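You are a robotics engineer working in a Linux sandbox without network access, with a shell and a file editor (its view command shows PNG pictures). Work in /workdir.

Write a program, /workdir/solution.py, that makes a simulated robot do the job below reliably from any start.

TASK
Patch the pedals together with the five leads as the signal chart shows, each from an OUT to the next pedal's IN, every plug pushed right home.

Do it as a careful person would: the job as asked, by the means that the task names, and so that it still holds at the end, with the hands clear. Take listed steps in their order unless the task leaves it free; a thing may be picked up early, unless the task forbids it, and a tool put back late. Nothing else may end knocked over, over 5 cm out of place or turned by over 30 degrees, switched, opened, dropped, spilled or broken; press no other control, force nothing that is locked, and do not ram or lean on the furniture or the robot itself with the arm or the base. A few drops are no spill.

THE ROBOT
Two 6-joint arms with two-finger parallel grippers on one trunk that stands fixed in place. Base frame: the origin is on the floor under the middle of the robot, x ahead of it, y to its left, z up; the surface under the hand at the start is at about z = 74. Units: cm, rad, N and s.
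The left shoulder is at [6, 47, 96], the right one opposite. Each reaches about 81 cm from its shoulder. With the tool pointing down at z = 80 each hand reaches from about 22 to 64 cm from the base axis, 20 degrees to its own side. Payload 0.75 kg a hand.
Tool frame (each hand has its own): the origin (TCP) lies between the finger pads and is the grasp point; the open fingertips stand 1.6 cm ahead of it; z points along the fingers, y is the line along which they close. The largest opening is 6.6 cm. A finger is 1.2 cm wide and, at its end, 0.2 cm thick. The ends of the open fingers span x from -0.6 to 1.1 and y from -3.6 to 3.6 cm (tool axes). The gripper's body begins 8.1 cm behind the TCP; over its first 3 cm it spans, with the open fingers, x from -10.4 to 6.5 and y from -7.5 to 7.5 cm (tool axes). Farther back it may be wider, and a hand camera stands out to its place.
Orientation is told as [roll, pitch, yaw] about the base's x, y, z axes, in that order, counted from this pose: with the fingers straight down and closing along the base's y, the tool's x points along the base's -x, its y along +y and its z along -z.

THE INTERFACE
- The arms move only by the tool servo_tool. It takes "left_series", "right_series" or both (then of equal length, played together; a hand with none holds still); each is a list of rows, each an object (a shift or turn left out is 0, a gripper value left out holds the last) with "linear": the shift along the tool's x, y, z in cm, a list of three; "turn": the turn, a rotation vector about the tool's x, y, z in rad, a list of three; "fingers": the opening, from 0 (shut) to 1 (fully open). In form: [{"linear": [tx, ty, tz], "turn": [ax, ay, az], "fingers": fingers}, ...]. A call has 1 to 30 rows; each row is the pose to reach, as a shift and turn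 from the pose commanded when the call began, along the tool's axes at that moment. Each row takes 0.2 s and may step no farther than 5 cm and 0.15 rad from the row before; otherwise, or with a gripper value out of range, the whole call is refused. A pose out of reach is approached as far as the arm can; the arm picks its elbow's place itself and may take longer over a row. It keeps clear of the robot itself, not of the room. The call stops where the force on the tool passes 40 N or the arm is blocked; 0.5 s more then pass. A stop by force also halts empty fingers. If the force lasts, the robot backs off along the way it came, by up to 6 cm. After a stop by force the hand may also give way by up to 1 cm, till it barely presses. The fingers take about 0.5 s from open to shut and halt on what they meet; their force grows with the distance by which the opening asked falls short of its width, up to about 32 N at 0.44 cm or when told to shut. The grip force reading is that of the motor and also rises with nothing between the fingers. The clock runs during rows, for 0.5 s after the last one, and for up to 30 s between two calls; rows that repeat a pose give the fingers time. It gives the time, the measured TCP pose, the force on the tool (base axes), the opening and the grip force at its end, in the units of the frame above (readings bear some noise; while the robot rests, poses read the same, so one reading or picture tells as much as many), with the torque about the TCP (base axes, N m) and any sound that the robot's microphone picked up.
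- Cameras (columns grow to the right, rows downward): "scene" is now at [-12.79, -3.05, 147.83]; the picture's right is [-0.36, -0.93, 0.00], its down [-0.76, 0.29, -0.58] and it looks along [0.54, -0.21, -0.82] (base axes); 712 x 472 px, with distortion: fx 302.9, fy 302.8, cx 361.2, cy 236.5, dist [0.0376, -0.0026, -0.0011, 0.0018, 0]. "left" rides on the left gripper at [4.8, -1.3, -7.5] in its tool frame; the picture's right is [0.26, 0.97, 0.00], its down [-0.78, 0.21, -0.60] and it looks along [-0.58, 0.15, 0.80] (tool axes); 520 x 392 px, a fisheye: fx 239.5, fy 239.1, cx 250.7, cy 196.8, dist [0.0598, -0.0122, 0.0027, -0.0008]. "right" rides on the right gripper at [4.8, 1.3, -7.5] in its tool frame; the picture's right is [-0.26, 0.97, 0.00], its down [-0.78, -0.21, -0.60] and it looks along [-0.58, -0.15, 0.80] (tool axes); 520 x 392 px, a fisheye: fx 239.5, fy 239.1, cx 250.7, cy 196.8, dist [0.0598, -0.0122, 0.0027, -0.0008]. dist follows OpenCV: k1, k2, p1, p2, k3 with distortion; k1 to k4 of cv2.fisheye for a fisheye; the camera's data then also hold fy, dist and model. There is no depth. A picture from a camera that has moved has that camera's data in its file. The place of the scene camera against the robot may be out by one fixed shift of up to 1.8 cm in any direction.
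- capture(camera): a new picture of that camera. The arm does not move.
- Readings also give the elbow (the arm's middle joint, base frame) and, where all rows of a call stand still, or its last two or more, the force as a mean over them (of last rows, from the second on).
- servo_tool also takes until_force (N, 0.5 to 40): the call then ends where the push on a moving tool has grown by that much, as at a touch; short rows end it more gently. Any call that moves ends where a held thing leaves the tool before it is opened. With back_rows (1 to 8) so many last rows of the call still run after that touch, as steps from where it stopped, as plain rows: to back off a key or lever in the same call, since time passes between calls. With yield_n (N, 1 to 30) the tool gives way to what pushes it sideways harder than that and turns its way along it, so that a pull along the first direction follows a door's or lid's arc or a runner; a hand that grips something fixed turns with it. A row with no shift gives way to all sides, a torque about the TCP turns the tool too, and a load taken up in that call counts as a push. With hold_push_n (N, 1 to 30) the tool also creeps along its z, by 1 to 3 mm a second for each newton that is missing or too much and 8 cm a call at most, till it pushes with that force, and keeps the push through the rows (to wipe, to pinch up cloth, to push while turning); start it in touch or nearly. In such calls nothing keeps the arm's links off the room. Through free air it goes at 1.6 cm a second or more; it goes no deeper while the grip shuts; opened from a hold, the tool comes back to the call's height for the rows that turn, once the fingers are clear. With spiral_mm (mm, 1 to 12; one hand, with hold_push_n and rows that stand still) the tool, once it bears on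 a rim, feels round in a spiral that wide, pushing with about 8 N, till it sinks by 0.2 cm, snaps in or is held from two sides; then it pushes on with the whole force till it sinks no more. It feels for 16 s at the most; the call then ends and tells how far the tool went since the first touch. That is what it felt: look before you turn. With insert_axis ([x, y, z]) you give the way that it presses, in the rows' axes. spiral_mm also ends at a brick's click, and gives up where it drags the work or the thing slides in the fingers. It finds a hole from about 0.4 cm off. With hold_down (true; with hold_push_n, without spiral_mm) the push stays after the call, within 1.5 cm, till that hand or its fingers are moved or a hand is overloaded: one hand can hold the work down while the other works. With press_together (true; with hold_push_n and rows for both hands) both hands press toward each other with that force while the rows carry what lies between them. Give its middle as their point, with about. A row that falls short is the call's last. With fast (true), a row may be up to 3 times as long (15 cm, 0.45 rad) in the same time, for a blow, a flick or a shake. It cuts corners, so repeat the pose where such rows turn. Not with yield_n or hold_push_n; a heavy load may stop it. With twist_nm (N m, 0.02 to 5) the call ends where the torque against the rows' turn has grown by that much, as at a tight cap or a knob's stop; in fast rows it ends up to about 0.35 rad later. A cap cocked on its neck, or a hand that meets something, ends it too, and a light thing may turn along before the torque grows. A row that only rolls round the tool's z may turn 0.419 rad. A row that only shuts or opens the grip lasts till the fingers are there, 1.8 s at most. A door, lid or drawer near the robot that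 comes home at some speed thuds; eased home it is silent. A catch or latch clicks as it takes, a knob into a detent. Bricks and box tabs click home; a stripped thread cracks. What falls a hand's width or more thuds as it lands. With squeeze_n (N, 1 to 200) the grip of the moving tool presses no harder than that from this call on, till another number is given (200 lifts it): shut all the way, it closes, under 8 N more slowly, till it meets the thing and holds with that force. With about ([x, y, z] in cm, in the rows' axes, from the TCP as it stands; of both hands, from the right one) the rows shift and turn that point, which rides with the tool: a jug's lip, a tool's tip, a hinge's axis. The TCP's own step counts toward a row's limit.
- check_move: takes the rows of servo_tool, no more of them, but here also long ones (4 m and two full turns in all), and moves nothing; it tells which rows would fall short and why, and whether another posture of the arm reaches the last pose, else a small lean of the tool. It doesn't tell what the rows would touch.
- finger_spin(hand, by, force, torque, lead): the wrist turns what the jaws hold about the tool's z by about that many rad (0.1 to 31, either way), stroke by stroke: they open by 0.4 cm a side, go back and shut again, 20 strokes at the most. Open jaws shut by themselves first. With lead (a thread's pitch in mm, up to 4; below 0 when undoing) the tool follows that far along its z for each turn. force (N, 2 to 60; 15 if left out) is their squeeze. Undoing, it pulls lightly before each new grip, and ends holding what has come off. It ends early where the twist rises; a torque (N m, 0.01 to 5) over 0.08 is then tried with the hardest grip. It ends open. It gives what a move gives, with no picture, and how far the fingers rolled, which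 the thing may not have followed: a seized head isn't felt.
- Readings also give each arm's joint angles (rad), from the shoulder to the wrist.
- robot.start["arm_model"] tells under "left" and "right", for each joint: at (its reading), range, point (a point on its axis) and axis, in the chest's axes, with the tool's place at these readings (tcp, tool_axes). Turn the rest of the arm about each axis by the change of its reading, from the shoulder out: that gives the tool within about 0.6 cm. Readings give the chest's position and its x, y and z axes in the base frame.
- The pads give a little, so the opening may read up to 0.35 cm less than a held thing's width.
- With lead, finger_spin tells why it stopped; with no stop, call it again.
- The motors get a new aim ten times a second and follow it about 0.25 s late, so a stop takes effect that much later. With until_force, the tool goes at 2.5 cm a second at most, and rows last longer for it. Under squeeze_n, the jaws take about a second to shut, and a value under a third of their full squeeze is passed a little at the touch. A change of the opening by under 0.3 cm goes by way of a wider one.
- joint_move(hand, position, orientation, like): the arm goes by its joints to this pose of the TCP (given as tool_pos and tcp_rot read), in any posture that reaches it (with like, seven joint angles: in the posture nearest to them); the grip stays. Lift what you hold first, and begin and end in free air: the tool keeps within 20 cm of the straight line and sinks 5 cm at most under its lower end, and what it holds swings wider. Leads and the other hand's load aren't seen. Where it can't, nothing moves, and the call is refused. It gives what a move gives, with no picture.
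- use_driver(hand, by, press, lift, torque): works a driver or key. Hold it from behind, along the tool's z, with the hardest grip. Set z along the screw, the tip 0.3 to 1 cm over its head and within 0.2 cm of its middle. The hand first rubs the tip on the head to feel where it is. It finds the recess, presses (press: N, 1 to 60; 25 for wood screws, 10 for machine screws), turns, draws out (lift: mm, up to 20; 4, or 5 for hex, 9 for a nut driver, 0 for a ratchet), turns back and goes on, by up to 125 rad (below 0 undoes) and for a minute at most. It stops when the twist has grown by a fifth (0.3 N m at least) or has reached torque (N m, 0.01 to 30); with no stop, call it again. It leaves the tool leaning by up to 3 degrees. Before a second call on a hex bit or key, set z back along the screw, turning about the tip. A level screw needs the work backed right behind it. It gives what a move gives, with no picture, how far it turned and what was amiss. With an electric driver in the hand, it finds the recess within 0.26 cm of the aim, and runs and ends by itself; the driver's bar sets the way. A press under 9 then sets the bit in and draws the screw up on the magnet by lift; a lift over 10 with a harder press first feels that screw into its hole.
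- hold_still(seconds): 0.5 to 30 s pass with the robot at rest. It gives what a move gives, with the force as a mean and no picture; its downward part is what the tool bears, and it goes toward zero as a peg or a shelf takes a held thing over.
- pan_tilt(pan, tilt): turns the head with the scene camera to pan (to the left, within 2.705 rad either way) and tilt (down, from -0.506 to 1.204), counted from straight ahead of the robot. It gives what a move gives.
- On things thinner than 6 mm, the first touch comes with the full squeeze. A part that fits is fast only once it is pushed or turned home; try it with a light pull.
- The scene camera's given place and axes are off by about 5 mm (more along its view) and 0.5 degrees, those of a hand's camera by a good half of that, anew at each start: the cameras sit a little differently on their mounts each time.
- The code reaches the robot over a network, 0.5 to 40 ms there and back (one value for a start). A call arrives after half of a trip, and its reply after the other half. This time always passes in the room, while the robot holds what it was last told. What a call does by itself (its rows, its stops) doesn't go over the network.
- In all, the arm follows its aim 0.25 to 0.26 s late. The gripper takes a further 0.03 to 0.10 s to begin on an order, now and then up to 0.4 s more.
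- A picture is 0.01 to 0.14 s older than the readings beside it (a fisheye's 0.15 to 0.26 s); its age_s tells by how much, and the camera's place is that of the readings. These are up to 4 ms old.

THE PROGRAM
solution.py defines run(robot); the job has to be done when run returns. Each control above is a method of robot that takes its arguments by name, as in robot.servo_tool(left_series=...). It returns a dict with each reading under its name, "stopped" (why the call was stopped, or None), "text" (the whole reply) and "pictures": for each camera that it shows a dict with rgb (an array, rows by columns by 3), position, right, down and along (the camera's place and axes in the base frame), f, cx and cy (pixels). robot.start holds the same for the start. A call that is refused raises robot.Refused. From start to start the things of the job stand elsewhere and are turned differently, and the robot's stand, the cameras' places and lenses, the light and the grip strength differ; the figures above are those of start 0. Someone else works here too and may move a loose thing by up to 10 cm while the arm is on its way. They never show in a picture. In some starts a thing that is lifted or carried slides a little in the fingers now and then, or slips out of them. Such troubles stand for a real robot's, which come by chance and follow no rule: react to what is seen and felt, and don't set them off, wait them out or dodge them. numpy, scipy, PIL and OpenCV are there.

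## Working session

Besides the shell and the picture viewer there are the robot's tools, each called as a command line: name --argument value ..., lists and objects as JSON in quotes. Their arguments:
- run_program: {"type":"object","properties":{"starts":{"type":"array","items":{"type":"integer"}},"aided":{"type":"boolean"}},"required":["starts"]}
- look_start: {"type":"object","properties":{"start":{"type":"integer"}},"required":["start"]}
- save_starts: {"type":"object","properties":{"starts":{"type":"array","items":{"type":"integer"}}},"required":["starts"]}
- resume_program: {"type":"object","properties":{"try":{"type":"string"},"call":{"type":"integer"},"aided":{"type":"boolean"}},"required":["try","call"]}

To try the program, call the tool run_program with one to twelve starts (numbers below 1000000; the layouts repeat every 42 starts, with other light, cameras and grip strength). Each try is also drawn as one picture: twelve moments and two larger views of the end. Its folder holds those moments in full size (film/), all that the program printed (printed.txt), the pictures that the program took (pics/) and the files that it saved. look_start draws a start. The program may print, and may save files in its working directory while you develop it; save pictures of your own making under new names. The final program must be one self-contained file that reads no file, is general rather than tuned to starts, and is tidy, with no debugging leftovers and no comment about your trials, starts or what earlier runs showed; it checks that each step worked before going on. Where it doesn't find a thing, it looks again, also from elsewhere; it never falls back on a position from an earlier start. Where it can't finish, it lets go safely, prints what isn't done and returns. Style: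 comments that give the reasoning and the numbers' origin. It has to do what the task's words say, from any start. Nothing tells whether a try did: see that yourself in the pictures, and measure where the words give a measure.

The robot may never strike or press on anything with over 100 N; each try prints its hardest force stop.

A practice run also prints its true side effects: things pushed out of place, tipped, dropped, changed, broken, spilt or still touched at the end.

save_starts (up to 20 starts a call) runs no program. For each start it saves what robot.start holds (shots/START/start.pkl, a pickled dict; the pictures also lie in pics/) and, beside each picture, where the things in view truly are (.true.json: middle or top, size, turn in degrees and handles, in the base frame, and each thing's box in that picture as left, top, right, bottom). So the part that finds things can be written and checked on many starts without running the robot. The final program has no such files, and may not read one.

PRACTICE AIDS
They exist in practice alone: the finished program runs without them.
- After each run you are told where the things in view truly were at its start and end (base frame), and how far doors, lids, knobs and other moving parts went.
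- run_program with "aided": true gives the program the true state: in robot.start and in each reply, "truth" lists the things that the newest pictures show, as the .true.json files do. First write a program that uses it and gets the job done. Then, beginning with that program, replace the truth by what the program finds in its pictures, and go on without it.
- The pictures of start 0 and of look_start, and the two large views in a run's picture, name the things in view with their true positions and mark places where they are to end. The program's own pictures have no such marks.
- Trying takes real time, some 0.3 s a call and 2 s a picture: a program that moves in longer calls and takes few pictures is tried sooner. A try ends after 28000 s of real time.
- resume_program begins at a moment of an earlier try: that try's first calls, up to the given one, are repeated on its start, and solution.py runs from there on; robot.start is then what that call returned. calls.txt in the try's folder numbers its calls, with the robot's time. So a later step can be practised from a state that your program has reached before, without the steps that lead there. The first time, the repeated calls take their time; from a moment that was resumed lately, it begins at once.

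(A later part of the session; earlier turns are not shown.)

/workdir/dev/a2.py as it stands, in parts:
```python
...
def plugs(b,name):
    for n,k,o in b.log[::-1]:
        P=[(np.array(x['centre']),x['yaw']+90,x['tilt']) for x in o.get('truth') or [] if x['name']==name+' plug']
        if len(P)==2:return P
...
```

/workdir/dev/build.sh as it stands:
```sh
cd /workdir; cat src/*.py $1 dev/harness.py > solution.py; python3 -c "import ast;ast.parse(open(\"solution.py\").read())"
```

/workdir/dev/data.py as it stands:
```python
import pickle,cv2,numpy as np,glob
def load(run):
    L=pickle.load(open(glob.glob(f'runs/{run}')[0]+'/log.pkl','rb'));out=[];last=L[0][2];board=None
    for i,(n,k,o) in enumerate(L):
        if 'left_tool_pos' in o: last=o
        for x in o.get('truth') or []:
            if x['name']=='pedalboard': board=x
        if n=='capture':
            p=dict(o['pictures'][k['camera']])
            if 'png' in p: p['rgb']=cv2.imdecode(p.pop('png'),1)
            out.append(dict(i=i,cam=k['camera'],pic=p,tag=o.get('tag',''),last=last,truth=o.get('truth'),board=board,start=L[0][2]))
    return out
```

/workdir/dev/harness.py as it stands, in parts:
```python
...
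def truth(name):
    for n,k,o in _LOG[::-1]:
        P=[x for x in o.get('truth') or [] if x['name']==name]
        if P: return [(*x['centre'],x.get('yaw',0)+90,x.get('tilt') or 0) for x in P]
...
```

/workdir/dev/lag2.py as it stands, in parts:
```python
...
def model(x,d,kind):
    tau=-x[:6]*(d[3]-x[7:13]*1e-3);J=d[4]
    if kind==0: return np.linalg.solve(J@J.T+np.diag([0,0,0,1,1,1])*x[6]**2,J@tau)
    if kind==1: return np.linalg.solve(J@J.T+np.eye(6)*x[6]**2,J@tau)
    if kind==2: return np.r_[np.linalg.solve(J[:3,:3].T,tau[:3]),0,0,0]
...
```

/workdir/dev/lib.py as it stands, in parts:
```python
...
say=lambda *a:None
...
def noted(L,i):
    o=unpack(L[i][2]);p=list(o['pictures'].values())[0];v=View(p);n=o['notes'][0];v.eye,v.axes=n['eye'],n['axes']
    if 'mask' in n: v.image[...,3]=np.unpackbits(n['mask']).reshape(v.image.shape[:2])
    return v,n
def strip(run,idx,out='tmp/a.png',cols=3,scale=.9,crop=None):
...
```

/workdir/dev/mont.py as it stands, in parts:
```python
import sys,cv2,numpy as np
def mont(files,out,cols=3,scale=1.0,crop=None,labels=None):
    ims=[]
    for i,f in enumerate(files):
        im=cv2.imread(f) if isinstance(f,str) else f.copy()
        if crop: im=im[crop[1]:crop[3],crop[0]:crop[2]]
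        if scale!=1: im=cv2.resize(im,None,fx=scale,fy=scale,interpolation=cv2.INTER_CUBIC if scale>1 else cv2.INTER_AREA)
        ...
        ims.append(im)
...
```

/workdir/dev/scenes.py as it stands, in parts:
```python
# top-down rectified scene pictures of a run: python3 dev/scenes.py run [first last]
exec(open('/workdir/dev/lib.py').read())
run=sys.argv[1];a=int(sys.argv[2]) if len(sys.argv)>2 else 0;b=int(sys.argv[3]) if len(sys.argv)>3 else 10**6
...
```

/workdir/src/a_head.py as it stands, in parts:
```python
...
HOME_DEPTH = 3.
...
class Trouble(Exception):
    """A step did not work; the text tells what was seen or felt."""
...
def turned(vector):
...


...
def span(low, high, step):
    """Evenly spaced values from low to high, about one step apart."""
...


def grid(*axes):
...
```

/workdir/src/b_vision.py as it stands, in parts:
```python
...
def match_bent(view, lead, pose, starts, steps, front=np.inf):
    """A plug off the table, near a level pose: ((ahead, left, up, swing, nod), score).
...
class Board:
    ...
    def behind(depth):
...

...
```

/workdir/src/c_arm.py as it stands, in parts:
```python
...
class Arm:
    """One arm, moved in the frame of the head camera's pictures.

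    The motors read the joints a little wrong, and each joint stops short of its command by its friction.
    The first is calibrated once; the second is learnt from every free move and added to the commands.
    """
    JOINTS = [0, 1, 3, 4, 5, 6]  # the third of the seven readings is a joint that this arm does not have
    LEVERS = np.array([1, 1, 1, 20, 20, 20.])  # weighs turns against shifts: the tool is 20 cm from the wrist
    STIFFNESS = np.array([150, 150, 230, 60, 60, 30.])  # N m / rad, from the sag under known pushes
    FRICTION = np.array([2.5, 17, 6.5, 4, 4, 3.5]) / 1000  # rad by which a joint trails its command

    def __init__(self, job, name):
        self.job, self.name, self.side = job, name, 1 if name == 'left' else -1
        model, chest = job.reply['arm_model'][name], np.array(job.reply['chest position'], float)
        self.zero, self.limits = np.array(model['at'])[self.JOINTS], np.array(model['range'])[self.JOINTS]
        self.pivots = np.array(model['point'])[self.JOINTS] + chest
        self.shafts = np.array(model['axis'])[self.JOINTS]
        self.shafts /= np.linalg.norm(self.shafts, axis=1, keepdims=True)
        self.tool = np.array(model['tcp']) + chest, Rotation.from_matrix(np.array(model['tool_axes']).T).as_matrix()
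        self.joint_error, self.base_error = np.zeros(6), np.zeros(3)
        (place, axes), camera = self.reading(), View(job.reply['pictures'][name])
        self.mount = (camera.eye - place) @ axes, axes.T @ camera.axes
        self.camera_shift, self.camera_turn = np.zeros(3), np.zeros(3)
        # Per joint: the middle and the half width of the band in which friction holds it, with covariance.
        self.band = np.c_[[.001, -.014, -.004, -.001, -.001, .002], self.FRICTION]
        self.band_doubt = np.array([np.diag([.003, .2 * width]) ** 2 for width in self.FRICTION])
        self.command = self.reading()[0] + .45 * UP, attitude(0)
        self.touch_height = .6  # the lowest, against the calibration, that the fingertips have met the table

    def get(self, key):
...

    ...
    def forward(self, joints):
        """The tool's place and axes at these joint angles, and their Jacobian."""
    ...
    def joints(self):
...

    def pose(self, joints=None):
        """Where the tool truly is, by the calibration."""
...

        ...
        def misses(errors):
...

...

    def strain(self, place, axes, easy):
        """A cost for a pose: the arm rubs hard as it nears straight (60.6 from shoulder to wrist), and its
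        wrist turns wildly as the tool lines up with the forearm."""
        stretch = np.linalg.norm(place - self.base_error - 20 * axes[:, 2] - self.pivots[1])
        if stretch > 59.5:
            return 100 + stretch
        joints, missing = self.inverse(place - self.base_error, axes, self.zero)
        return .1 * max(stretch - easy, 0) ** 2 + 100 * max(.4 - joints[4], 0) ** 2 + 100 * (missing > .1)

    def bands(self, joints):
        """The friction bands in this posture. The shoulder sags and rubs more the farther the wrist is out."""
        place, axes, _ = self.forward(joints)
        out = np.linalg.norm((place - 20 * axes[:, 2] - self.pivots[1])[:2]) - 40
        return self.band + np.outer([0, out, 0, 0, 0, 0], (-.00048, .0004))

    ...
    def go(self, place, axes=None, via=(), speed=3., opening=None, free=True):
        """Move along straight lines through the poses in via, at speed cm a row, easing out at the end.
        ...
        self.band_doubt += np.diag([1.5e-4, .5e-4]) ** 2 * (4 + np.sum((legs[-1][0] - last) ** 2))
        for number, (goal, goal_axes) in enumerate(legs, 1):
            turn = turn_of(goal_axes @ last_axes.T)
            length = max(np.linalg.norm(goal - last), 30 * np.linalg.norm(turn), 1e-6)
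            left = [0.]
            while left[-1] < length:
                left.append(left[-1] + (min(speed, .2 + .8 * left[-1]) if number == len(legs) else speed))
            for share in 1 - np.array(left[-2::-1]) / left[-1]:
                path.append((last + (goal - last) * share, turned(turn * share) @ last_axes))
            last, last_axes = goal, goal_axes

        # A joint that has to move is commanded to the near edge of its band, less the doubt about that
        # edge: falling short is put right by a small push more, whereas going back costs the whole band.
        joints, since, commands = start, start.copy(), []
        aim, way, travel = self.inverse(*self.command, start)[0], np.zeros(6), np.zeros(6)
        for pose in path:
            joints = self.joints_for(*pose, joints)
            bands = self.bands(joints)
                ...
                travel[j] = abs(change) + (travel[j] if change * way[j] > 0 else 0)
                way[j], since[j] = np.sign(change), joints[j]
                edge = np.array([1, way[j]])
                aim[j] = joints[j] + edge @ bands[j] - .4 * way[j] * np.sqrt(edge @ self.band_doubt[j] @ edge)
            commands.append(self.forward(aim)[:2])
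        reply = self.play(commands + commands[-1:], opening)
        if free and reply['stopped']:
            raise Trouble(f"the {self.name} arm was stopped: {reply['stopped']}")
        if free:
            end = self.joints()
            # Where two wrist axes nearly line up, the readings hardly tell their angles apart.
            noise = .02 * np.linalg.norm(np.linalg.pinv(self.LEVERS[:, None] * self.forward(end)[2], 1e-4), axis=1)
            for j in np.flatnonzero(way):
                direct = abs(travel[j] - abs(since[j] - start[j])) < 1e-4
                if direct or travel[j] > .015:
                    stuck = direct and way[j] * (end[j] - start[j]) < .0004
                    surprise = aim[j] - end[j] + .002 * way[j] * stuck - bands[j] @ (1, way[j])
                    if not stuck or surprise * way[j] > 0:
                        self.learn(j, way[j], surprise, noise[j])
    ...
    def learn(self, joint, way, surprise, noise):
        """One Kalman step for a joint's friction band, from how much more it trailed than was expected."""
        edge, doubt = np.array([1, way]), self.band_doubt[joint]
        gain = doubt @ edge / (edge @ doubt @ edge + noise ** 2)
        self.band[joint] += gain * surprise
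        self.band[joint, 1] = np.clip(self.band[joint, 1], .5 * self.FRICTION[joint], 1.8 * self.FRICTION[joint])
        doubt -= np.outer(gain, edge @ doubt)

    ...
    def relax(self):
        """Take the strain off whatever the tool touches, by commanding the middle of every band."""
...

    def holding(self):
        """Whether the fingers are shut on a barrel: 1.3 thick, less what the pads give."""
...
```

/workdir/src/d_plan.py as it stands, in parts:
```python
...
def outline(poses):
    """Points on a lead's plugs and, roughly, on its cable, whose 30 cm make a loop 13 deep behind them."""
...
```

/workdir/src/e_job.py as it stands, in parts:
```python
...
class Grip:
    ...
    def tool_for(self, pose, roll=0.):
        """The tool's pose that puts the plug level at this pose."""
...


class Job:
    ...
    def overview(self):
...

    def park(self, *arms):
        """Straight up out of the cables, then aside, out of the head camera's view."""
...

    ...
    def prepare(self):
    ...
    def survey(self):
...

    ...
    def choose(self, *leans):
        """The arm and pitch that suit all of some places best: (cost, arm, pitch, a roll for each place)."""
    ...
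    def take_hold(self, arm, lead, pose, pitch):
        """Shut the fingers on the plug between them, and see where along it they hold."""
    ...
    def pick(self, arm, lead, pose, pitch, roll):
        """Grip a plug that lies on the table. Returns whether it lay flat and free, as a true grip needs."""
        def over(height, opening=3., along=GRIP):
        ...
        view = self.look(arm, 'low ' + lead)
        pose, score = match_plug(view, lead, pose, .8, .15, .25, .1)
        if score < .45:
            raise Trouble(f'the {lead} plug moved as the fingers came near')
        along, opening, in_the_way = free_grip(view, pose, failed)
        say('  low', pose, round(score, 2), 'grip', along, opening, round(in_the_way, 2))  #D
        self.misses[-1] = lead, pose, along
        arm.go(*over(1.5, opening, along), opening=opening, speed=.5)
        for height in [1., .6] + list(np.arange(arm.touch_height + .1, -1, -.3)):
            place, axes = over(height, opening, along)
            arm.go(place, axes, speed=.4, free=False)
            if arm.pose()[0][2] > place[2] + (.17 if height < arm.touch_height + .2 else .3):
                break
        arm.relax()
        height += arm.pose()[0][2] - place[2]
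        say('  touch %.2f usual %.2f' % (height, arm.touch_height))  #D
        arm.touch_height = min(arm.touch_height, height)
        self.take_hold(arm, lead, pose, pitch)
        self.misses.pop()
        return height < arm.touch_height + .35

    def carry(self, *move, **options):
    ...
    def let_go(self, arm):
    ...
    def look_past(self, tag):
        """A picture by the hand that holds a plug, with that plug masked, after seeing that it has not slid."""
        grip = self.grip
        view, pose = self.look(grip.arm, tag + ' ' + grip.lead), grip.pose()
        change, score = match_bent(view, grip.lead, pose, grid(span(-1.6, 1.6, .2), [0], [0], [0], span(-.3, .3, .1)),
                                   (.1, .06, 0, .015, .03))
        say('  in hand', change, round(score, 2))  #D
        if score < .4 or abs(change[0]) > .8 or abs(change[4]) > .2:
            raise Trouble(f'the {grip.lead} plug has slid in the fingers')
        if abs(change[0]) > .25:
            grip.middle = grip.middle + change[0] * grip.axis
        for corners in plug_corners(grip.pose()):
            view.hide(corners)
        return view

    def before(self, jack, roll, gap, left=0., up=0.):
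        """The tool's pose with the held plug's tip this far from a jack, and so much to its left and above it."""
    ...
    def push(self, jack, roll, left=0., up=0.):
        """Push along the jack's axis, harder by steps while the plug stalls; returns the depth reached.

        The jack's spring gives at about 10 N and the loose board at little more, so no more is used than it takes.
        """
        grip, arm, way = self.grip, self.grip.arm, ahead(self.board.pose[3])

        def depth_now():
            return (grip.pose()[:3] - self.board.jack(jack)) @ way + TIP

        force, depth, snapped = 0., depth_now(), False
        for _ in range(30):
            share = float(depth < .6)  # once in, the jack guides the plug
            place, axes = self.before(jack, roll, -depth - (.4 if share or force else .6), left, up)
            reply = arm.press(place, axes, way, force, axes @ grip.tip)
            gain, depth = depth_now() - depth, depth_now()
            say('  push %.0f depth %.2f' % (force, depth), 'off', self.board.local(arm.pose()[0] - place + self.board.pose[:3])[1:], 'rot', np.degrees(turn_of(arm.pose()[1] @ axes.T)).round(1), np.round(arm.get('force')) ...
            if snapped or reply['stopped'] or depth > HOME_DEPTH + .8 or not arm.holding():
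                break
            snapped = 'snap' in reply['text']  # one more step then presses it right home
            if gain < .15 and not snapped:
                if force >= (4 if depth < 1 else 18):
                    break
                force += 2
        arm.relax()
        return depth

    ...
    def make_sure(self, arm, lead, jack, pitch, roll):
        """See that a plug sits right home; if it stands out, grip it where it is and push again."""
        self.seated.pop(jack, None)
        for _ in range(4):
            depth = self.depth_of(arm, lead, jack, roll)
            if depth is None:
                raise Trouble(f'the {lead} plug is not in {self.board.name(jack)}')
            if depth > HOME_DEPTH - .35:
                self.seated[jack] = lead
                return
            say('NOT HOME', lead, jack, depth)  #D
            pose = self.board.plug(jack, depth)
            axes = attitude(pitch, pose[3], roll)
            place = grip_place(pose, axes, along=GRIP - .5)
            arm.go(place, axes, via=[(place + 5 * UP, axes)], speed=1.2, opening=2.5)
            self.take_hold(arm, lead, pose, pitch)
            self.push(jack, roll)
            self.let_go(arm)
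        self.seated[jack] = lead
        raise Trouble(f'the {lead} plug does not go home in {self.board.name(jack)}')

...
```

```bash
cd /workdir && cp -r src dev/src_v2 && python3 - <<'E'
import re
def sub(f,a,b):
    s=open(f).read();assert s.count(a)==1,(f,a,s.count(a));open(f,'w').write(s.replace(a,b))
f='src/c_arm.py'
sub(f,"""        self.pivots = np.array(model['point'])""","""        self.limits[2, 0] = .4  # the elbow is straight at 0.3, and must not fold over to the other side
        self.pivots = np.array(model['point'])""")
sub(f,"""        self.touch_height = .6  # the lowest, against the calibration, that the fingertips have met the table
""","""        self.touches = []  # the heights, against the calibration, at which the fingertips have met the table
""")
sub(f,"""    def strain(self, place, axes, easy):
        \"\"\"A cost for a pose: the arm rubs hard as it nears straight (60.6 from shoulder to wrist), and its
        wrist turns wildly as the tool lines up with the forearm.\"\"\"
        stretch = np.linalg.norm(place - self.base_error - 20 * axes[:, 2] - self.pivots[1])
        if stretch > 59.5:
            return 100 + stretch
""","""    def wrist(self, place, axes):
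        \"\"\"From the shoulder to the wrist, for a pose of the tool.\"\"\"
        return place - self.base_error - 20 * axes[:, 2] - self.pivots[1]

    def within_reach(self, place, axes):
        wrist = self.wrist(place, axes)
        return place - wrist * max(1 - self.REACH / np.linalg.norm(wrist), 0), axes

    def strain(self, place, axes, easy):
        \"\"\"A cost for a pose: the arm rubs hard once it is stretched farther than easy, and its wrist turns
        wildly as the tool lines up with the forearm.\"\"\"
        stretch = np.linalg.norm(self.wrist(place, axes))
        if stretch > self.REACH - 1:
            return 100 + stretch
""")
sub(f,"""    FRICTION = np.array([2.5, 17, 6.5, 4, 4, 3.5]) / 1000  # rad by which a joint trails its command
""","""    FRICTION = np.array([2.5, 17, 6.5, 4, 4, 3.5]) / 1000  # rad by which a joint trails its command
    SAG = np.array([1, -14, -4, -1, -1, 2]) / 1000  # rad by which its command must lead it against gravity
    REACH = 59.3  # from shoulder to wrist: a little short of the straight arm's 60.5
""")
sub(f,"np.c_[[.001, -.014, -.004, -.001, -.001, .002], self.FRICTION]","np.c_[self.SAG, self.FRICTION]")
sub(f,"""        place, axes, _ = self.forward(joints)
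        out = np.linalg.norm((place - 20 * axes[:, 2] - self.pivots[1])[:2]) - 40
""","""        out = np.linalg.norm(self.wrist(*self.pose(joints))[:2]) - 40
""")
sub(f,"""                path.append((last + (goal - last) * share, turned(turn * share) @ last_axes))
""","""                path.append(self.within_reach(last + (goal - last) * share, turned(turn * share) @ last_axes))
""")
sub(f,"""        if free:
            end = self.joints()
""","""        if free and np.linalg.norm(self.pose()[0] - path[-1][0]) > 2.5:
            raise Trouble(f'the {self.name} arm did not get to where it was sent')
        if free:
            end = self.joints()
""")
sub(f,"""        self.band[joint] += gain * surprise
        self.band[joint, 1] = np.clip(self.band[joint, 1], .5 * self.FRICTION[joint], 1.8 * self.FRICTION[joint])
""","""        sag, friction = self.SAG[joint], self.FRICTION[joint]
        self.band[joint] = np.clip(self.band[joint] + gain * surprise, (sag - .02, .5 * friction),
                                   (sag + .02, 1.8 * friction))
""")
f='src/e_job.py'
sub(f,"""        for height in [1., .6] + list(np.arange(arm.touch_height + .1, -1, -.3)):
            place, axes = over(height, opening, along)
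            arm.go(place, axes, speed=.4, free=False)
            if arm.pose()[0][2] > place[2] + (.17 if height < arm.touch_height + .2 else .3):
                break
        arm.relax()
        height += arm.pose()[0][2] - place[2]
        say('  touch %.2f usual %.2f' % (height, arm.touch_height))  #D
        arm.touch_height = min(arm.touch_height, height)
        self.take_hold(arm, lead, pose, pitch)
        self.misses.pop()
        return height < arm.touch_height + .35
""","""        # The table is felt as the hand staying behind. Where it is not expected, a small lag may be mere friction.
        usual = min(arm.touches, default=.4)
        for height in np.r_[1, np.arange(usual + .4, -1, -.3)]:
            place, axes = over(height, opening, along)
            arm.go(place, axes, speed=.4, free=False)
            lag = arm.pose()[0][2] - place[2]
            if lag > (.17 if arm.touches and height + lag < usual + .2 else .45):
                break
        arm.relax()
        height += arm.pose()[0][2] - place[2]
        say('  touch %.2f usual %.2f' % (height, usual))  #D
        if height > usual + .9:
            raise Trouble(f'something kept the fingers from the {lead} plug')
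        self.take_hold(arm, lead, pose, pitch)
        self.misses.pop()
        arm.touches.append(height)
        return height < usual + .35
""")
sub(f,"""            place, axes = self.before(jack, roll, -depth - (.4 if share or force else .6), left, up)
""","""            step = .15 if snapped else .4 if force or depth < .6 else .6
            place, axes = self.before(jack, roll, -depth - step, left, up)
""")
sub(f,"""            share = float(depth < .6)  # once in, the jack guides the plug
""","")
sub(f,"""            if snapped or reply['stopped'] or depth > HOME_DEPTH + .8 or not arm.holding():
                break
            snapped = 'snap' in reply['text']  # one more step then presses it right home
            if gain < .15 and not snapped:
""","""            if snapped or depth > HOME_DEPTH + .7 or not arm.holding():
                break
            snapped = 'snap' in reply['text']  # one more step then presses it right home
            # The joints' friction alone reads up to 30 N, so a stop on force only counts as a stall.
            if (gain < .15 or reply['stopped']) and not snapped:
""")
sub(f,"depth > HOME_DEPTH - .35:","depth > HOME_DEPTH - .15:")
E
cat > dev/t_hand.py <<'E'
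exec(open('/workdir/dev/lib.py').read())
for r in sys.argv[1:]:
    L=pickle.load(open(f'/workdir/runs/{r}/log.pkl','rb'))
    for i,(n,k,o) in enumerate(L):
        if n=='capture' and o.get('notes') and o['notes'][0]['tag'].split()[0] in('high','stage'):
            v,N=noted(L,i);lead=N['tag'].split()[1];p=N['grip']
            c0,s0=match_bent(v,lead,p,np.zeros(5),(.1,.06,0,.015,.03))
            c,s=match_bent(v,lead,p,grid(span(-1.6,1.6,.2),[0],[0],[0],span(-.3,.3,.1)),(.1,.06,0,.015,.03))
            if s0<.56 or s>s0+.01: print(r,i,N['tag'],c0,round(s0,2),'|',c,round(s,2))
E
python3 dev/t_hand.py 017_start1{09,11,20,21,28}
```

```text
017_start109 87 high red [-0.13  0.    0.    0.01 -0.04] 0.54 | [-0.12  0.    0.    0.01 -0.05] 0.54
017_start109 132 high yellow [-0.08 -0.06  0.    0.01 -0.01] 0.52 | [-0.08 -0.06  0.    0.01 -0.01] 0.52
017_start109 175 stage yellow [-0.05  0.    0.   -0.01  0.01] 0.54 | [-0.05  0.    0.   -0.01  0.01] 0.54
017_start109 306 high white [ 0.   -0.04  0.   -0.02 -0.01] 0.51 | [ 0.   -0.04  0.   -0.02 -0.01] 0.51
017_start111 130 high white [ 0.03  0.    0.   -0.03 -0.04] 0.45 | [ 0.03  0.    0.   -0.03 -0.04] 0.45
017_start111 170 high white [ 0.1   0.01  0.    0.   -0.03] 0.55 | [ 0.1   0.01  0.    0.   -0.03] 0.55
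017_start120 131 high white [-0.05  0.01  0.    0.01 -0.01] 0.53 | [-0.05  0.01  0.    0.01 -0.01] 0.53
017_start120 174 high white [-0.08  0.    0.    0.01 -0.04] 0.52 | [-0.08  0.    0.    0.01 -0.04] 0.52
017_start121 304 high white [-0.03 -0.01  0.   -0.   -0.02] 0.45 | [-0.03 -0.01  0.   -0.   -0.02] 0.45
017_start121 348 high white [-0.05  0.01  0.    0.01 -0.01] 0.55 | [-0.05  0.01  0.    0.01 -0.01] 0.55
017_start128 46 high white [ 0.    0.01  0.    0.01 -0.02] 0.48 | [ 0.    0.01  0.    0.01 -0.02] 0.48
017_start128 90 high white [ 0.03  0.    0.    0.01 -0.02] 0.48 | [ 2.1  -0.01  0.   -0.01 -0.38] 0.53
017_start128 111 high white [-0.03  0.01  0.    0.   -0.03] 0.49 | [ 1.9   0.01  0.   -0.02 -0.38] 0.53
017_start128 132 high white [-0.1   0.01  0.    0.   -0.08] 0.49 | [-0.1   0.01  0.    0.   -0.08] 0.49
```

```bash
cd /workdir && cat > dev/t_hand.py <<'E'
exec(open('/workdir/dev/lib.py').read())
R={}
for r in sys.argv[1:]:
    L=pickle.load(open(f'/workdir/runs/{r}/log.pkl','rb'))
    for i,(n,k,o) in enumerate(L):
        if n=='capture' and o.get('notes') and o['notes'][0]['tag'].split()[0] in('high','stage'):
            v,N=noted(L,i);lead=N['tag'].split()[1];p=N['grip']
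            for front in (9,1,-.5):
                c,s=match_bent(v,lead,p,grid(span(-1.6,1.6,.2),[0],[0],[0],span(-.3,.3,.1)),(.1,.06,0,.015,.03),front)
                R.setdefault((front,N['tag'].split()[0],lead=='white'),[]).append((c[0],c[4],s))
for k in sorted(R): print(k,len(R[k]),*np.percentile(R[k],(0,10,50,90,100),axis=0).T)
E
python3 dev/t_hand.py 017_start1{09,11,20,21,28}; python3 -c "
exec(open('dev/lib.py').read())
strip('017_start128',[41,42,43,44,45,46,47,48,49,88,89,90,110,111])"
```

```text
(-0.5, 'high', False) 33 [-0.9  -0.67 -0.3   0.    0.42] [-0.5  -0.39 -0.21  0.03  0.21] [0.6  0.69 0.77 0.85 0.88]
(-0.5, 'high', True) 12 [-0.75 -0.58 -0.21  0.6   1.7 ] [-0.43 -0.41 -0.15  0.12  0.39] [0.5  0.57 0.69 0.77 0.82]
(-0.5, 'stage', False) 33 [-0.8  -0.54 -0.2   0.07  0.4 ] [-0.4  -0.34 -0.15  0.05  0.24] [0.42 0.63 0.79 0.86 0.88]
(-0.5, 'stage', True) 10 [-0.5  -0.34  0.09  0.6   0.65] [-0.24 -0.21  0.08  0.36  0.43] [0.58 0.65 0.74 0.78 0.83]
(1, 'high', False) 33 [-0.9  -0.47 -0.03  0.03  0.15] [-0.45 -0.29 -0.02 -0.01  0.02] [0.53 0.59 0.72 0.82 0.84]
(1, 'high', True) 12 [-0.15 -0.14  0.    0.07  0.1 ] [-0.08 -0.07  0.02  0.04  0.04] [0.51 0.52 0.69 0.76 0.77]
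(1, 'stage', False) 33 [-1.07 -0.19 -0.03  0.03  0.12] [-0.4  -0.08 -0.01  0.    0.03] [0.38 0.59 0.74 0.83 0.85]
(1, 'stage', True) 10 [-0.15 -0.1   0.01  0.05  0.08] [-0.08 -0.04  0.02  0.05  0.05] [0.57 0.62 0.73 0.78 0.78]
(9, 'high', False) 33 [-0.15 -0.07  0.    0.03  0.17] [-0.07 -0.05 -0.01  0.01  0.01] [0.52 0.58 0.65 0.74 0.78]
(9, 'high', True) 12 [-0.1  -0.07 -0.01  1.72  2.1 ] [-0.38 -0.35 -0.03 -0.01 -0.01] [0.45 0.46 0.52 0.55 0.61]
(9, 'stage', False) 33 [-0.15 -0.05  0.    0.03  0.12] [-0.06 -0.04 -0.01  0.01  0.02] [0.54 0.63 0.72 0.77 0.8 ]
(9, 'stage', True) 10 [-0.12 -0.06 -0.03  0.    0.03] [-0.08 -0.03 -0.01  0.    0.  ] [0.59 0.62 0.67 0.71 0.72]
```

```bash
cd /workdir && python3 - <<'E'
def sub(f,a,b):
    s=open(f).read();assert s.count(a)==1,(f,a,s.count(a));open(f,'w').write(s.replace(a,b))
f='src/e_job.py'
sub(f,"""        change, score = match_bent(view, grip.lead, pose, grid(span(-1.6, 1.6, .2), [0], [0], [0], span(-.3, .3, .1)),
                                   (.1, .06, 0, .015, .03))
        say('  in hand', change, round(score, 2))  #D
        if score < .4 or""","""        stayed, slid = (match_bent(view, grip.lead, pose, starts, (.1, .06, 0, .015, .03)) for starts in
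                        (np.zeros(5), grid(span(-1.6, 1.6, .2), [0], [0], [0], span(-.3, .3, .1))))
        change, score = slid if slid[1] > stayed[1] + .1 else stayed  # the pedals behind it give chance matches
        say('  in hand', change, round(score, 2))  #D
        if score < .33 or""")
E
cat > dev/e2.py <<'E'
def run(robot):
    J=Job(robot);J.prepare();J.survey()
    P={k:sorted(v,key=lambda p:-p[1]) for k,v in J.plugs.items()}
    G=sorted((np.linalg.norm(outline(P[a])[:,None]-outline(P[b]),axis=-1).min()-.01*np.sum(np.linalg.norm(outline(P[a])[:,None]-outline(P[b]),axis=-1)<2),a,b) for a,b in itertools.combinations(P,2))
    say('REP gaps',[(round(float(g),1),a,b) for g,a,b in G[:4]])
    _,a,b=G[0]
    if P[a][0][1]+P[a][-1][1]>P[b][0][1]+P[b][-1][1]: a,b=b,a   # a is the right one
    lead,other,away=a,b,-1
    pose=P[lead][-1] if OUTER else P[lead][0]
    _,arm,pitch,roll=J.choose((J.lean_at_plug,pose))
    J.pick(arm,lead,pose,pitch,roll);g=J.grip
    def rep(tag,pic=True):
        if pic: J.overview()
        say('REP',tag,*[l[0]+' %.1f %.1f %.1f h%d t%d |'%tuple(t) for l in (lead,other) for t in truth(l+' plug') or []])
    def at(p):
        return min(((arm.strain(*g.tool_for(p,r),54)+5*r*r,g.tool_for(p,r)) for r in -arm.side*np.radians((0,10,20,30,40,50))),key=lambda c:c[0])[1]
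    p=g.pose();rep('start')
    for z in (90,100,107):
        J.carry(*at(np.r_[p[:2],z,p[3]]),speed=2);rep('up%d'%z)
    h=J.board.pose[3];q=np.r_[36,p[1]+away*12,107,h]
    J.carry(*at(q),speed=2);rep('aside')
    q[2]=85;J.carry(*at(q),speed=2);rep('down')
    q+=(5,away*8*(1 if OUTER else -1),-9.5,0);J.carry(*at(q),speed=2);J.let_go(arm);J.park();rep('end')
OUTER=True
E
sh dev/build.sh dev/e2.py
```

```text
(no output)
```

run_program --starts '[44,48,59,62,67,81,82,43,49,75]' --aided true

```text
start 44: the program ran to its end; ended at 104 s after 64 calls; force stops 0; side effects: none; picture: runs/018_start44/film.png
truly, at the start (base frame, cm): red patch lead middle [23.4, 32.1, 74.3]; red plug middle [35.3, 29.9, 74.6], turned -113.0 degrees; red plug middle [33.2, 25.1, 74.6], turned -113.0 degrees; yellow patch lead middle [24.4, 12.2, 74.3]; yellow plug middle [34.5, 18.8, 74.6], turned -69.0 degrees; yellow plug middle [36.4, 13.9, 74.6], turned -69.0 degrees; blue patch lead middle [28.1, 1.3, 74.4]; blue plug middle [38.9, 7.0, 74.6], turned -74.0 degrees; blue plug middle [40.1, 2.0, 74.6], turned -74.0 degrees; white patch lead middle [33.2, -3.5, 74.5]; white plug middle [44.1, -8.3, 74.6], turned -125.0 degrees; white plug middle [42.1, -11.5, 74.6], turned -120.0 degrees; green patch lead middle [32.6, -27.3, 74.3]; green plug middle [44.6, -26.0, 74.6], turned -96.0 degrees; green plug middle [44.0, -31.2, 74.6], turned -96.0 degrees; pedalboard middle [57.2, 0.3, 78.5], turned -91.0 degrees
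truly, at the end (base frame, cm): red patch lead middle [23.4, 32.1, 74.3]; red plug middle [35.3, 29.9, 74.6], turned -113.0 degrees; red plug middle [33.2, 25.1, 74.6], turned -113.0 degrees; yellow patch lead middle [24.4, 12.2, 74.3]; yellow plug middle [34.5, 18.8, 74.6], turned -69.0 degrees; yellow plug middle [36.4, 13.9, 74.6], turned -69.0 degrees; blue patch lead middle [28.9, -3.2, 74.3]; blue plug middle [39.1, 6.7, 74.6], turned -56.0 degrees; blue plug middle [40.5, -10.4, 74.6], turned -105.0 degrees; white patch lead middle [25.3, -29.9, 74.4]; white plug middle [32.0, -18.9, 74.6], turned -55.0 degrees; white plug middle [39.2, -32.1, 74.7], turned -87.0 degrees; green patch lead middle [33.0, -26.5, 74.3]; green plug middle [45.0, -26.0, 74.6], turned -103.0 degrees; green plug middle [44.1, -31.2, 74.6], turned -97.0 degrees

start 48: the program crashed; ended at 82 s after 51 calls; force stops 0; side effects: none; picture: runs/018_start48/film.png
truly, at the start (base frame, cm): red patch lead middle [23.9, 45.0, 74.3]; red plug middle [35.6, 42.0, 74.6], turned -117.0 degrees; red plug middle [33.2, 37.3, 74.6], turned -117.0 degrees; yellow patch lead middle [23.6, 28.7, 74.3]; yellow plug middle [35.6, 27.7, 74.6], turned -107.0 degrees; yellow plug middle [34.1, 22.7, 74.6], turned -107.0 degrees; blue patch lead middle [30.4, 13.1, 74.3]; blue plug middle [42.1, 16.3, 74.6], turned -87.0 degrees; blue plug middle [42.4, 11.1, 74.6], turned -87.0 degrees; white patch lead middle [27.3, -2.3, 74.5]; white plug middle [36.8, 5.1, 74.6], turned -64.0 degrees; white plug middle [39.1, 0.4, 74.6], turned -64.0 degrees; green patch lead middle [22.8, -5.2, 74.4]; green plug middle [34.3, -8.5, 74.6], turned -118.0 degrees; green plug middle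 [31.9, -13.3, 74.6], turned -118.0 degrees; pedalboard middle [54.3, 11.7, 78.5], turned -91.0 degrees
truly, at the end (base frame, cm): red patch lead middle [23.9, 45.0, 74.3]; red plug middle [35.6, 42.0, 74.6], turned -117.0 degrees; red plug middle [33.2, 37.3, 74.6], turned -117.0 degrees; yellow patch lead middle [23.6, 28.7, 74.3]; yellow plug middle [35.6, 27.7, 74.6], turned -107.0 degrees; yellow plug middle [34.1, 22.7, 74.6], turned -107.0 degrees; blue patch lead middle [30.4, 13.1, 74.3]; blue plug middle [42.1, 16.3, 74.6], turned -87.0 degrees; blue plug middle [42.4, 11.1, 74.6], turned -87.0 degrees; white patch lead middle [27.3, -2.3, 74.5]; white plug middle [36.8, 5.1, 74.6], turned -64.0 degrees; white plug middle [39.1, 0.4, 74.6], turned -64.0 degrees; green patch lead middle [22.7, -6.3, 74.4]; green plug middle [34.3, -8.3, 74.6], turned -117.0 degrees; green plug middle [32.7, -13.2, 74.6], turned -111.0 degrees; pedalboard middle [54.3, 11.7, 78.5], turned -91.0 degrees
Traceback (most recent call last):
  File "solution.py", line 1499, in run
    try:_run(_Spy(robot))
        ~~~~^^^^^^^^^^^^^
  File "solution.py", line 1460, in run
    J.carry(*at(np.r_[p[:2],z,p[3]]),speed=2);rep('up%d'%z)
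    ~~~~~~~^^^^^^^^^^^^^^^^^^^^^^^^^^^^^^^^^^
  File "solution.py", line 1214, in carry
    self.grip.arm.go(*move, **options)
    ~~~~~~~~~~~~~~~~^^^^^^^^^^^^^^^^^^
  File "solution.py", line 744, in go
    raise Trouble(f"the {self.name} arm was stopped: {reply['stopped']}")
<run_path>.Trouble: the right arm was stopped: stopped in row 11 (right hand): the held thing left the tool; the commanded pose is now the measured one

start 59: the program ran to its end; ended at 93 s after 59 calls; force stops 0; side effects: none; picture: runs/018_start59/film.png
truly, at the start (base frame, cm): red patch lead middle [25.5, 36.8, 74.3]; red plug middle [37.0, 33.2, 74.6], turned -120.0 degrees; red plug middle [34.4, 28.7, 74.6], turned -120.0 degrees; yellow patch lead middle [20.2, 5.8, 74.3]; yellow plug middle [30.8, 11.5, 74.6], turned -74.0 degrees; yellow plug middle [32.3, 6.5, 74.6], turned -74.0 degrees; blue patch lead middle [20.6, -2.7, 74.3]; blue plug middle [32.6, -1.2, 74.6], turned -95.0 degrees; blue plug middle [32.1, -6.4, 74.6], turned -95.0 degrees; white patch lead middle [24.1, -7.7, 74.5]; white plug middle [35.4, -12.0, 74.6], turned -123.0 degrees; white plug middle [32.5, -16.4, 74.6], turned -123.0 degrees; green patch lead middle [25.0, -32.6, 74.3]; green plug middle [36.8, -29.8, 74.6], turned -89.0 degrees; green plug middle [36.9, -35.0, 74.6], turned -89.0 degrees; pedalboard middle [50.1, -1.0, 78.5], turned -86.0 degrees
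truly, at the end (base frame, cm): red patch lead middle [25.5, 36.8, 74.3]; red plug middle [37.0, 33.2, 74.6], turned -120.0 degrees; red plug middle [34.4, 28.7, 74.6], turned -120.0 degrees; yellow patch lead middle [20.2, 5.8, 74.3]; yellow plug middle [30.8, 11.5, 74.6], turned -74.0 degrees; yellow plug middle [32.3, 6.5, 74.6], turned -74.0 degrees; blue patch lead middle [21.6, -7.8, 74.3]; blue plug middle [32.6, -1.2, 74.6], turned -76.0 degrees; blue plug middle [33.8, -12.1, 74.6], turned -93.0 degrees; white patch lead middle [27.1, -33.3, 74.6]; white plug middle [36.1, -24.0, 74.6], turned -63.0 degrees; white plug middle [40.2, -36.0, 74.7], turned -85.0 degrees; green patch lead middle [25.0, -32.6, 74.3]; green plug middle [36.8, -29.8, 74.6], turned -89.0 degrees; green plug middle [36.9, -35.0, 74.6], turned -88.0 degrees; scrap tray middle [31.5, 80.3, 75.5], turned -90.0 degrees

start 62: the program ran to its end; ended at 101 s after 64 calls; force stops 0; side effects: none; picture: runs/018_start62/film.png
truly, at the start (base frame, cm): red patch lead middle [30.4, 30.6, 74.3]; red plug middle [39.9, 38.1, 74.6], turned -64.0 degrees; red plug middle [42.2, 33.4, 74.6], turned -64.0 degrees; yellow patch lead middle [32.7, 21.3, 74.3]; yellow plug middle [44.4, 24.2, 74.6], turned -89.0 degrees; yellow plug middle [44.5, 19.0, 74.6], turned -88.0 degrees; blue patch lead middle [28.3, -0.4, 74.5]; blue plug middle [40.2, 2.7, 74.6], turned -87.0 degrees; blue plug middle [40.1, -2.0, 74.6], turned -85.0 degrees; white patch lead middle [34.2, -3.5, 74.7]; white plug middle [44.1, -8.3, 74.7], turned 72.0 degrees; white plug middle [42.6, -11.8, 74.7], turned 38.0 degrees; green patch lead middle [22.1, -20.7, 74.3]; green plug middle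 [33.8, -17.7, 74.6], turned -88.0 degrees; green plug middle [34.0, -22.9, 74.6], turned -88.0 degrees; pedalboard middle [57.0, 2.0, 78.5], turned -92.0 degrees
truly, at the end (base frame, cm): red patch lead middle [30.4, 30.6, 74.3]; red plug middle [39.9, 38.1, 74.6], turned -64.0 degrees; red plug middle [42.2, 33.4, 74.6], turned -64.0 degrees; yellow patch lead middle [32.7, 21.3, 74.3]; yellow plug middle [44.4, 24.2, 74.6], turned -89.0 degrees; yellow plug middle [44.5, 19.0, 74.6], turned -88.0 degrees; blue patch lead middle [29.0, -17.7, 75.2]; blue plug middle [34.7, -8.0, 74.6], turned -46.0 degrees; blue plug middle [37.4, -8.7, 74.7], turned -31.0 degrees; white patch lead middle [25.9, -25.8, 75.0]; white plug middle [40.0, -27.9, 74.6], turned 86.0 degrees; white plug middle [29.4, -12.6, 75.2], turned 149.0 degrees; green patch lead middle [22.1, -20.7, 74.3]; green plug middle [33.8, -17.7, 74.6], turned -88.0 degrees; green plug middle [34.0, -22.9, 74.6], turned -88.0 degrees; valve holder middle [41.5, -80.4, 75.3], turned -90.0 degrees

start 67: the program ran to its end; ended at 93 s after 59 calls; force stops 0; side effects: none; picture: runs/018_start67/film.png
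truly, at the start (base frame, cm): red patch lead middle [21.2, 9.9, 74.4]; red plug middle [32.9, 13.5, 74.6], turned -86.0 degrees; red plug middle [33.1, 8.1, 74.7], turned -85.0 degrees; yellow patch lead middle [30.4, 7.2, 74.3]; yellow plug middle [42.1, 10.1, 74.6], turned -89.0 degrees; yellow plug middle [42.2, 4.9, 74.6], turned -89.0 degrees; blue patch lead middle [28.4, -10.8, 74.5]; blue plug middle [37.9, -3.2, 74.6], turned -62.0 degrees; blue plug middle [40.1, -7.7, 74.7], turned -63.0 degrees; white patch lead middle [28.7, -14.4, 74.5]; white plug middle [41.4, -15.3, 74.6], turned -105.0 degrees; white plug middle [38.6, -20.4, 74.6], turned -104.0 degrees; green patch lead middle [21.2, -34.1, 74.3]; green plug middle [32.3, -29.4, 74.6], turned -79.0 degrees; green plug middle [33.3, -34.5, 74.6], turned -79.0 degrees; pedalboard middle [54.7, -1.9, 78.5], turned -88.0 degrees
truly, at the end (base frame, cm): red patch lead middle [21.2, 9.9, 74.4]; red plug middle [32.9, 13.5, 74.6], turned -86.0 degrees; red plug middle [33.1, 8.1, 74.7], turned -85.0 degrees; yellow patch lead middle [30.4, 7.2, 74.3]; yellow plug middle [42.1, 10.1, 74.6], turned -89.0 degrees; yellow plug middle [42.2, 4.9, 74.6], turned -89.0 degrees; blue patch lead middle [30.7, -13.8, 74.3]; blue plug middle [37.9, -3.2, 74.6], turned -45.0 degrees; blue plug middle [42.1, -10.0, 74.6], turned -56.0 degrees; white patch lead middle [30.3, -33.9, 74.7]; white plug middle [37.8, -21.5, 74.7], turned -47.0 degrees; white plug middle [43.2, -40.1, 74.7], turned -98.0 degrees; green patch lead middle [21.2, -34.2, 74.3]; green plug middle [32.3, -29.5, 74.6], turned -77.0 degrees; green plug middle [33.3, -34.5, 74.6], turned -79.0 degrees; scrap tray middle [36.5, 75.3,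 75.5], turned -90.0 degrees

start 81: the program ran to its end; ended at 96 s after 59 calls; force stops 0; side effects: none; picture: runs/018_start81/film.png
truly, at the start (base frame, cm): red patch lead middle [20.3, 33.3, 74.3]; red plug middle [32.3, 31.8, 74.6], turned -110.0 degrees; red plug middle [30.6, 26.9, 74.6], turned -110.0 degrees; yellow patch lead middle [31.0, 11.9, 74.3]; yellow plug middle [42.2, 16.3, 74.6], turned -81.0 degrees; yellow plug middle [43.0, 11.2, 74.6], turned -81.0 degrees; blue patch lead middle [32.0, -2.4, 74.5]; blue plug middle [41.3, 5.4, 74.6], turned -63.0 degrees; blue plug middle [43.7, 0.8, 74.6], turned -62.0 degrees; white patch lead middle [27.7, -6.5, 74.4]; white plug middle [39.7, -5.9, 74.6], turned -100.0 degrees; white plug middle [38.9, -11.1, 74.6], turned -100.0 degrees; green patch lead middle [32.8, -28.8, 74.3]; green plug middle [41.9, -20.9, 74.6], turned -61.0 degrees; green plug middle [44.4, -25.5, 74.6], turned -61.0 degrees; pedalboard middle [56.3, 5.9, 78.5], turned -90.0 degrees
truly, at the end (base frame, cm): red patch lead middle [20.3, 33.3, 74.3]; red plug middle [32.3, 31.8, 74.6], turned -110.0 degrees; red plug middle [30.6, 26.9, 74.6], turned -110.0 degrees; yellow patch lead middle [31.0, 11.9, 74.3]; yellow plug middle [42.2, 16.3, 74.6], turned -81.0 degrees; yellow plug middle [43.0, 11.2, 74.6], turned -81.0 degrees; blue patch lead middle [30.6, -15.3, 75.9]; blue plug middle [36.4, -5.2, 74.7], turned -120.0 degrees; blue plug middle [37.8, -6.0, 74.6], turned -26.0 degrees; white patch lead middle [26.2, -27.2, 74.8]; white plug middle [32.2, -15.6, 74.8], turned -52.0 degrees; white plug middle [40.4, -30.6, 74.7], turned -90.0 degrees; green patch lead middle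 [32.8, -28.8, 74.3]; green plug middle [41.9, -20.9, 74.6], turned -61.0 degrees; green plug middle [44.4, -25.5, 74.6], turned -61.0 degrees; valve holder middle [41.5, -80.4, 75.3], turned -90.0 degrees

start 82: the program ran to its end; ended at 95 s after 59 calls; force stops 0; side effects: none; picture: runs/018_start82/film.png
truly, at the start (base frame, cm): red patch lead middle [28.6, 15.5, 74.3]; red plug middle [38.8, 22.0, 74.6], turned -70.0 degrees; red plug middle [40.6, 17.1, 74.6], turned -70.0 degrees; yellow patch lead middle [31.3, 9.1, 74.3]; yellow plug middle [42.8, 12.8, 74.6], turned -85.0 degrees; yellow plug middle [43.3, 7.6, 74.6], turned -85.0 degrees; blue patch lead middle [30.1, -12.8, 74.4]; blue plug middle [40.4, -5.9, 74.6], turned -68.0 degrees; blue plug middle [41.6, -10.6, 74.7], turned -64.0 degrees; white patch lead middle [31.0, -16.8, 74.5]; white plug middle [43.2, -18.0, 74.6], turned -109.0 degrees; white plug middle [41.0, -23.0, 74.6], turned -107.0 degrees; green patch lead middle [37.2, -45.3, 74.3]; green plug middle [46.0, -37.2, 74.6], turned -59.0 degrees; green plug middle [48.7, -41.6, 74.6], turned -59.0 degrees; pedalboard middle [56.0, -2.9, 78.5], turned -92.0 degrees
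truly, at the end (base frame, cm): red patch lead middle [28.6, 15.5, 74.3]; red plug middle [38.8, 22.0, 74.6], turned -70.0 degrees; red plug middle [40.6, 17.1, 74.6], turned -70.0 degrees; yellow patch lead middle [31.3, 9.1, 74.3]; yellow plug middle [42.8, 12.8, 74.6], turned -85.0 degrees; yellow plug middle [43.3, 7.6, 74.6], turned -85.0 degrees; blue patch lead middle [32.2, -16.2, 74.3]; blue plug middle [40.6, -6.2, 74.6], turned -51.0 degrees; blue plug middle [44.9, -16.6, 74.6], turned -78.0 degrees; white patch lead middle [27.8, -35.6, 74.5]; white plug middle [34.3, -21.8, 74.6], turned -38.0 degrees; white plug middle [40.3, -43.1, 74.7], turned -102.0 degrees; green patch lead middle [37.2, -45.3, 74.3]; green plug middle [46.0, -37.2, 74.6], turned -59.0 degrees; green plug middle [48.7, -41.6, 74.6], turned -59.0 degrees; scrap tray middle [36.5, 75.3, 75.5], turned -90.0 degrees

start 43: the program ran to its end; ended at 95 s after 60 calls; force stops 0; side effects: none; picture: runs/018_start43/film.png
truly, at the start (base frame, cm): red patch lead middle [20.5, 34.1, 74.3]; red plug middle [31.3, 39.6, 74.6], turned -75.0 degrees; red plug middle [32.6, 34.6, 74.6], turned -75.0 degrees; yellow patch lead middle [25.0, 24.5, 74.3]; yellow plug middle [37.0, 24.1, 74.6], turned -104.0 degrees; yellow plug middle [35.8, 19.1, 74.6], turned -104.0 degrees; blue patch lead middle [22.2, 3.2, 74.5]; blue plug middle [31.7, 10.6, 74.6], turned -64.0 degrees; blue plug middle [33.9, 5.9, 74.6], turned -64.0 degrees; white patch lead middle [19.9, 0.4, 74.4]; white plug middle [31.9, 0.9, 74.6], turned -98.0 degrees; white plug middle [31.1, -4.3, 74.6], turned -101.0 degrees; green patch lead middle [24.8, -20.2, 74.3]; green plug middle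 [33.6, -11.9, 74.6], turned -59.0 degrees; green plug middle [36.3, -16.4, 74.6], turned -59.0 degrees; pedalboard middle [49.6, 11.5, 78.5], turned -92.0 degrees
truly, at the end (base frame, cm): red patch lead middle [20.5, 34.1, 74.3]; red plug middle [31.3, 39.6, 74.6], turned -75.0 degrees; red plug middle [32.6, 34.6, 74.6], turned -75.0 degrees; yellow patch lead middle [25.0, 24.5, 74.3]; yellow plug middle [37.0, 24.1, 74.6], turned -104.0 degrees; yellow plug middle [35.8, 19.1, 74.6], turned -104.0 degrees; blue patch lead middle [22.8, -16.4, 74.8]; blue plug middle [24.5, -5.4, 74.8], turned 175.0 degrees; blue plug middle [27.2, -5.1, 74.7], turned 157.0 degrees; white patch lead middle [24.8, -21.5, 74.8]; white plug middle [27.9, -8.7, 74.7], turned -46.0 degrees; white plug middle [39.9, -23.5, 74.7], turned -86.0 degrees; green patch lead middle [24.8, -20.2, 74.3]; green plug middle [33.6, -11.9, 74.6], turned -59.0 degrees; green plug middle [36.3, -16.4, 74.6], turned -59.0 degrees; valve holder middle [36.5, -75.4, 75.3], turned -90.0 degrees

start 49: the program ran to its end; ended at 94 s after 59 calls; force stops 0; side effects: none; picture: runs/018_start49/film.png
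truly, at the start (base frame, cm): red patch lead middle [22.8, 26.5, 74.3]; red plug middle [32.0, 34.3, 74.6], turned -62.0 degrees; red plug middle [34.4, 29.7, 74.6], turned -62.0 degrees; yellow patch lead middle [21.9, 18.5, 74.3]; yellow plug middle [33.0, 23.1, 74.6], turned -80.0 degrees; yellow plug middle [33.9, 18.0, 74.6], turned -80.0 degrees; blue patch lead middle [23.8, 4.2, 74.4]; blue plug middle [33.1, 12.0, 74.6], turned -62.0 degrees; blue plug middle [35.5, 7.3, 74.6], turned -63.0 degrees; white patch lead middle [19.6, 3.5, 74.6]; white plug middle [31.4, 0.1, 74.7], turned -115.0 degrees; white plug middle [28.4, -4.3, 74.7], turned -118.0 degrees; green patch lead middle [19.6, -18.0, 74.3]; green plug middle [31.5, -15.8, 74.6], turned -91.0 degrees; green plug middle [31.3, -21.0, 74.6], turned -91.0 degrees; pedalboard middle [48.7, 9.4, 78.5], turned -91.0 degrees
truly, at the end (base frame, cm): red patch lead middle [22.8, 26.5, 74.3]; red plug middle [32.0, 34.3, 74.6], turned -62.0 degrees; red plug middle [34.4, 29.7, 74.6], turned -62.0 degrees; yellow patch lead middle [21.9, 18.5, 74.3]; yellow plug middle [33.0, 23.1, 74.6], turned -80.0 degrees; yellow plug middle [33.9, 18.0, 74.6], turned -80.0 degrees; blue patch lead middle [24.0, -16.5, 74.9]; blue plug middle [26.1, -5.2, 74.7], turned -179.0 degrees; blue plug middle [29.3, -6.3, 74.6], turned 147.0 degrees; white patch lead middle [25.9, -23.3, 74.7]; white plug middle [28.7, -9.9, 74.8], turned -31.0 degrees; white plug middle [40.4, -23.9, 74.7], turned -80.0 degrees; green patch lead middle [19.6, -18.0, 74.3]; green plug middle [31.5, -15.8, 74.6], turned -92.0 degrees; green plug middle [31.3, -21.0, 74.6], turned -91.0 degrees; valve holder middle [36.5, -75.4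, 75.3], turned -90.0 degrees

start 75: the program ran to its end; ended at 97 s after 59 calls; force stops 0; side effects: none; picture: runs/018_start75/film.png
truly, at the start (base frame, cm): red patch lead middle [22.3, 14.3, 74.5]; red plug middle [31.7, 21.9, 74.6], turned -64.0 degrees; red plug middle [34.1, 17.1, 74.6], turned -63.0 degrees; yellow patch lead middle [19.3, 11.4, 74.4]; yellow plug middle [31.3, 9.7, 74.6], turned -110.0 degrees; yellow plug middle [29.4, 4.8, 74.6], turned -109.0 degrees; blue patch lead middle [24.9, -4.0, 74.3]; blue plug middle [36.3, 0.0, 74.6], turned -83.0 degrees; blue plug middle [37.0, -5.2, 74.6], turned -83.0 degrees; white patch lead middle [24.8, -11.6, 74.3]; white plug middle [36.8, -10.0, 74.6], turned -94.0 degrees; white plug middle [36.4, -15.1, 74.6], turned -94.0 degrees; green patch lead middle [24.4, -36.6, 74.3]; green plug middle [33.3, -28.4, 74.6], turned -60.0 degrees; green plug middle [35.9, -32.9, 74.6], turned -60.0 degrees; pedalboard middle [49.0, -4.7, 78.5], turned -90.0 degrees
truly, at the end (base frame, cm): red patch lead middle [30.0, 5.2, 74.9]; red plug middle [32.4, 16.7, 74.7], turned 174.0 degrees; red plug middle [35.5, 15.3, 74.6], turned 145.0 degrees; yellow patch lead middle [25.6, -12.2, 74.9]; yellow plug middle [28.8, 2.3, 74.9], turned -23.0 degrees; yellow plug middle [39.7, -16.8, 74.7], turned -92.0 degrees; blue patch lead middle [24.9, -4.0, 74.3]; blue plug middle [36.3, 0.0, 74.6], turned -83.0 degrees; blue plug middle [37.0, -5.2, 74.6], turned -83.0 degrees; white patch lead middle [24.8, -11.6, 74.3]; white plug middle [36.8, -10.0, 74.6], turned -94.0 degrees; white plug middle [36.4, -15.1, 74.6], turned -93.0 degrees; green patch lead middle [24.4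, -36.6, 74.3]; green plug middle [33.3, -28.4, 74.6], turned -60.0 degrees; green plug middle [35.9, -32.9, 74.6], turned -60.0 degrees; scrap tray middle [31.5, 75.3, 75.5], turned -90.0 degrees
```

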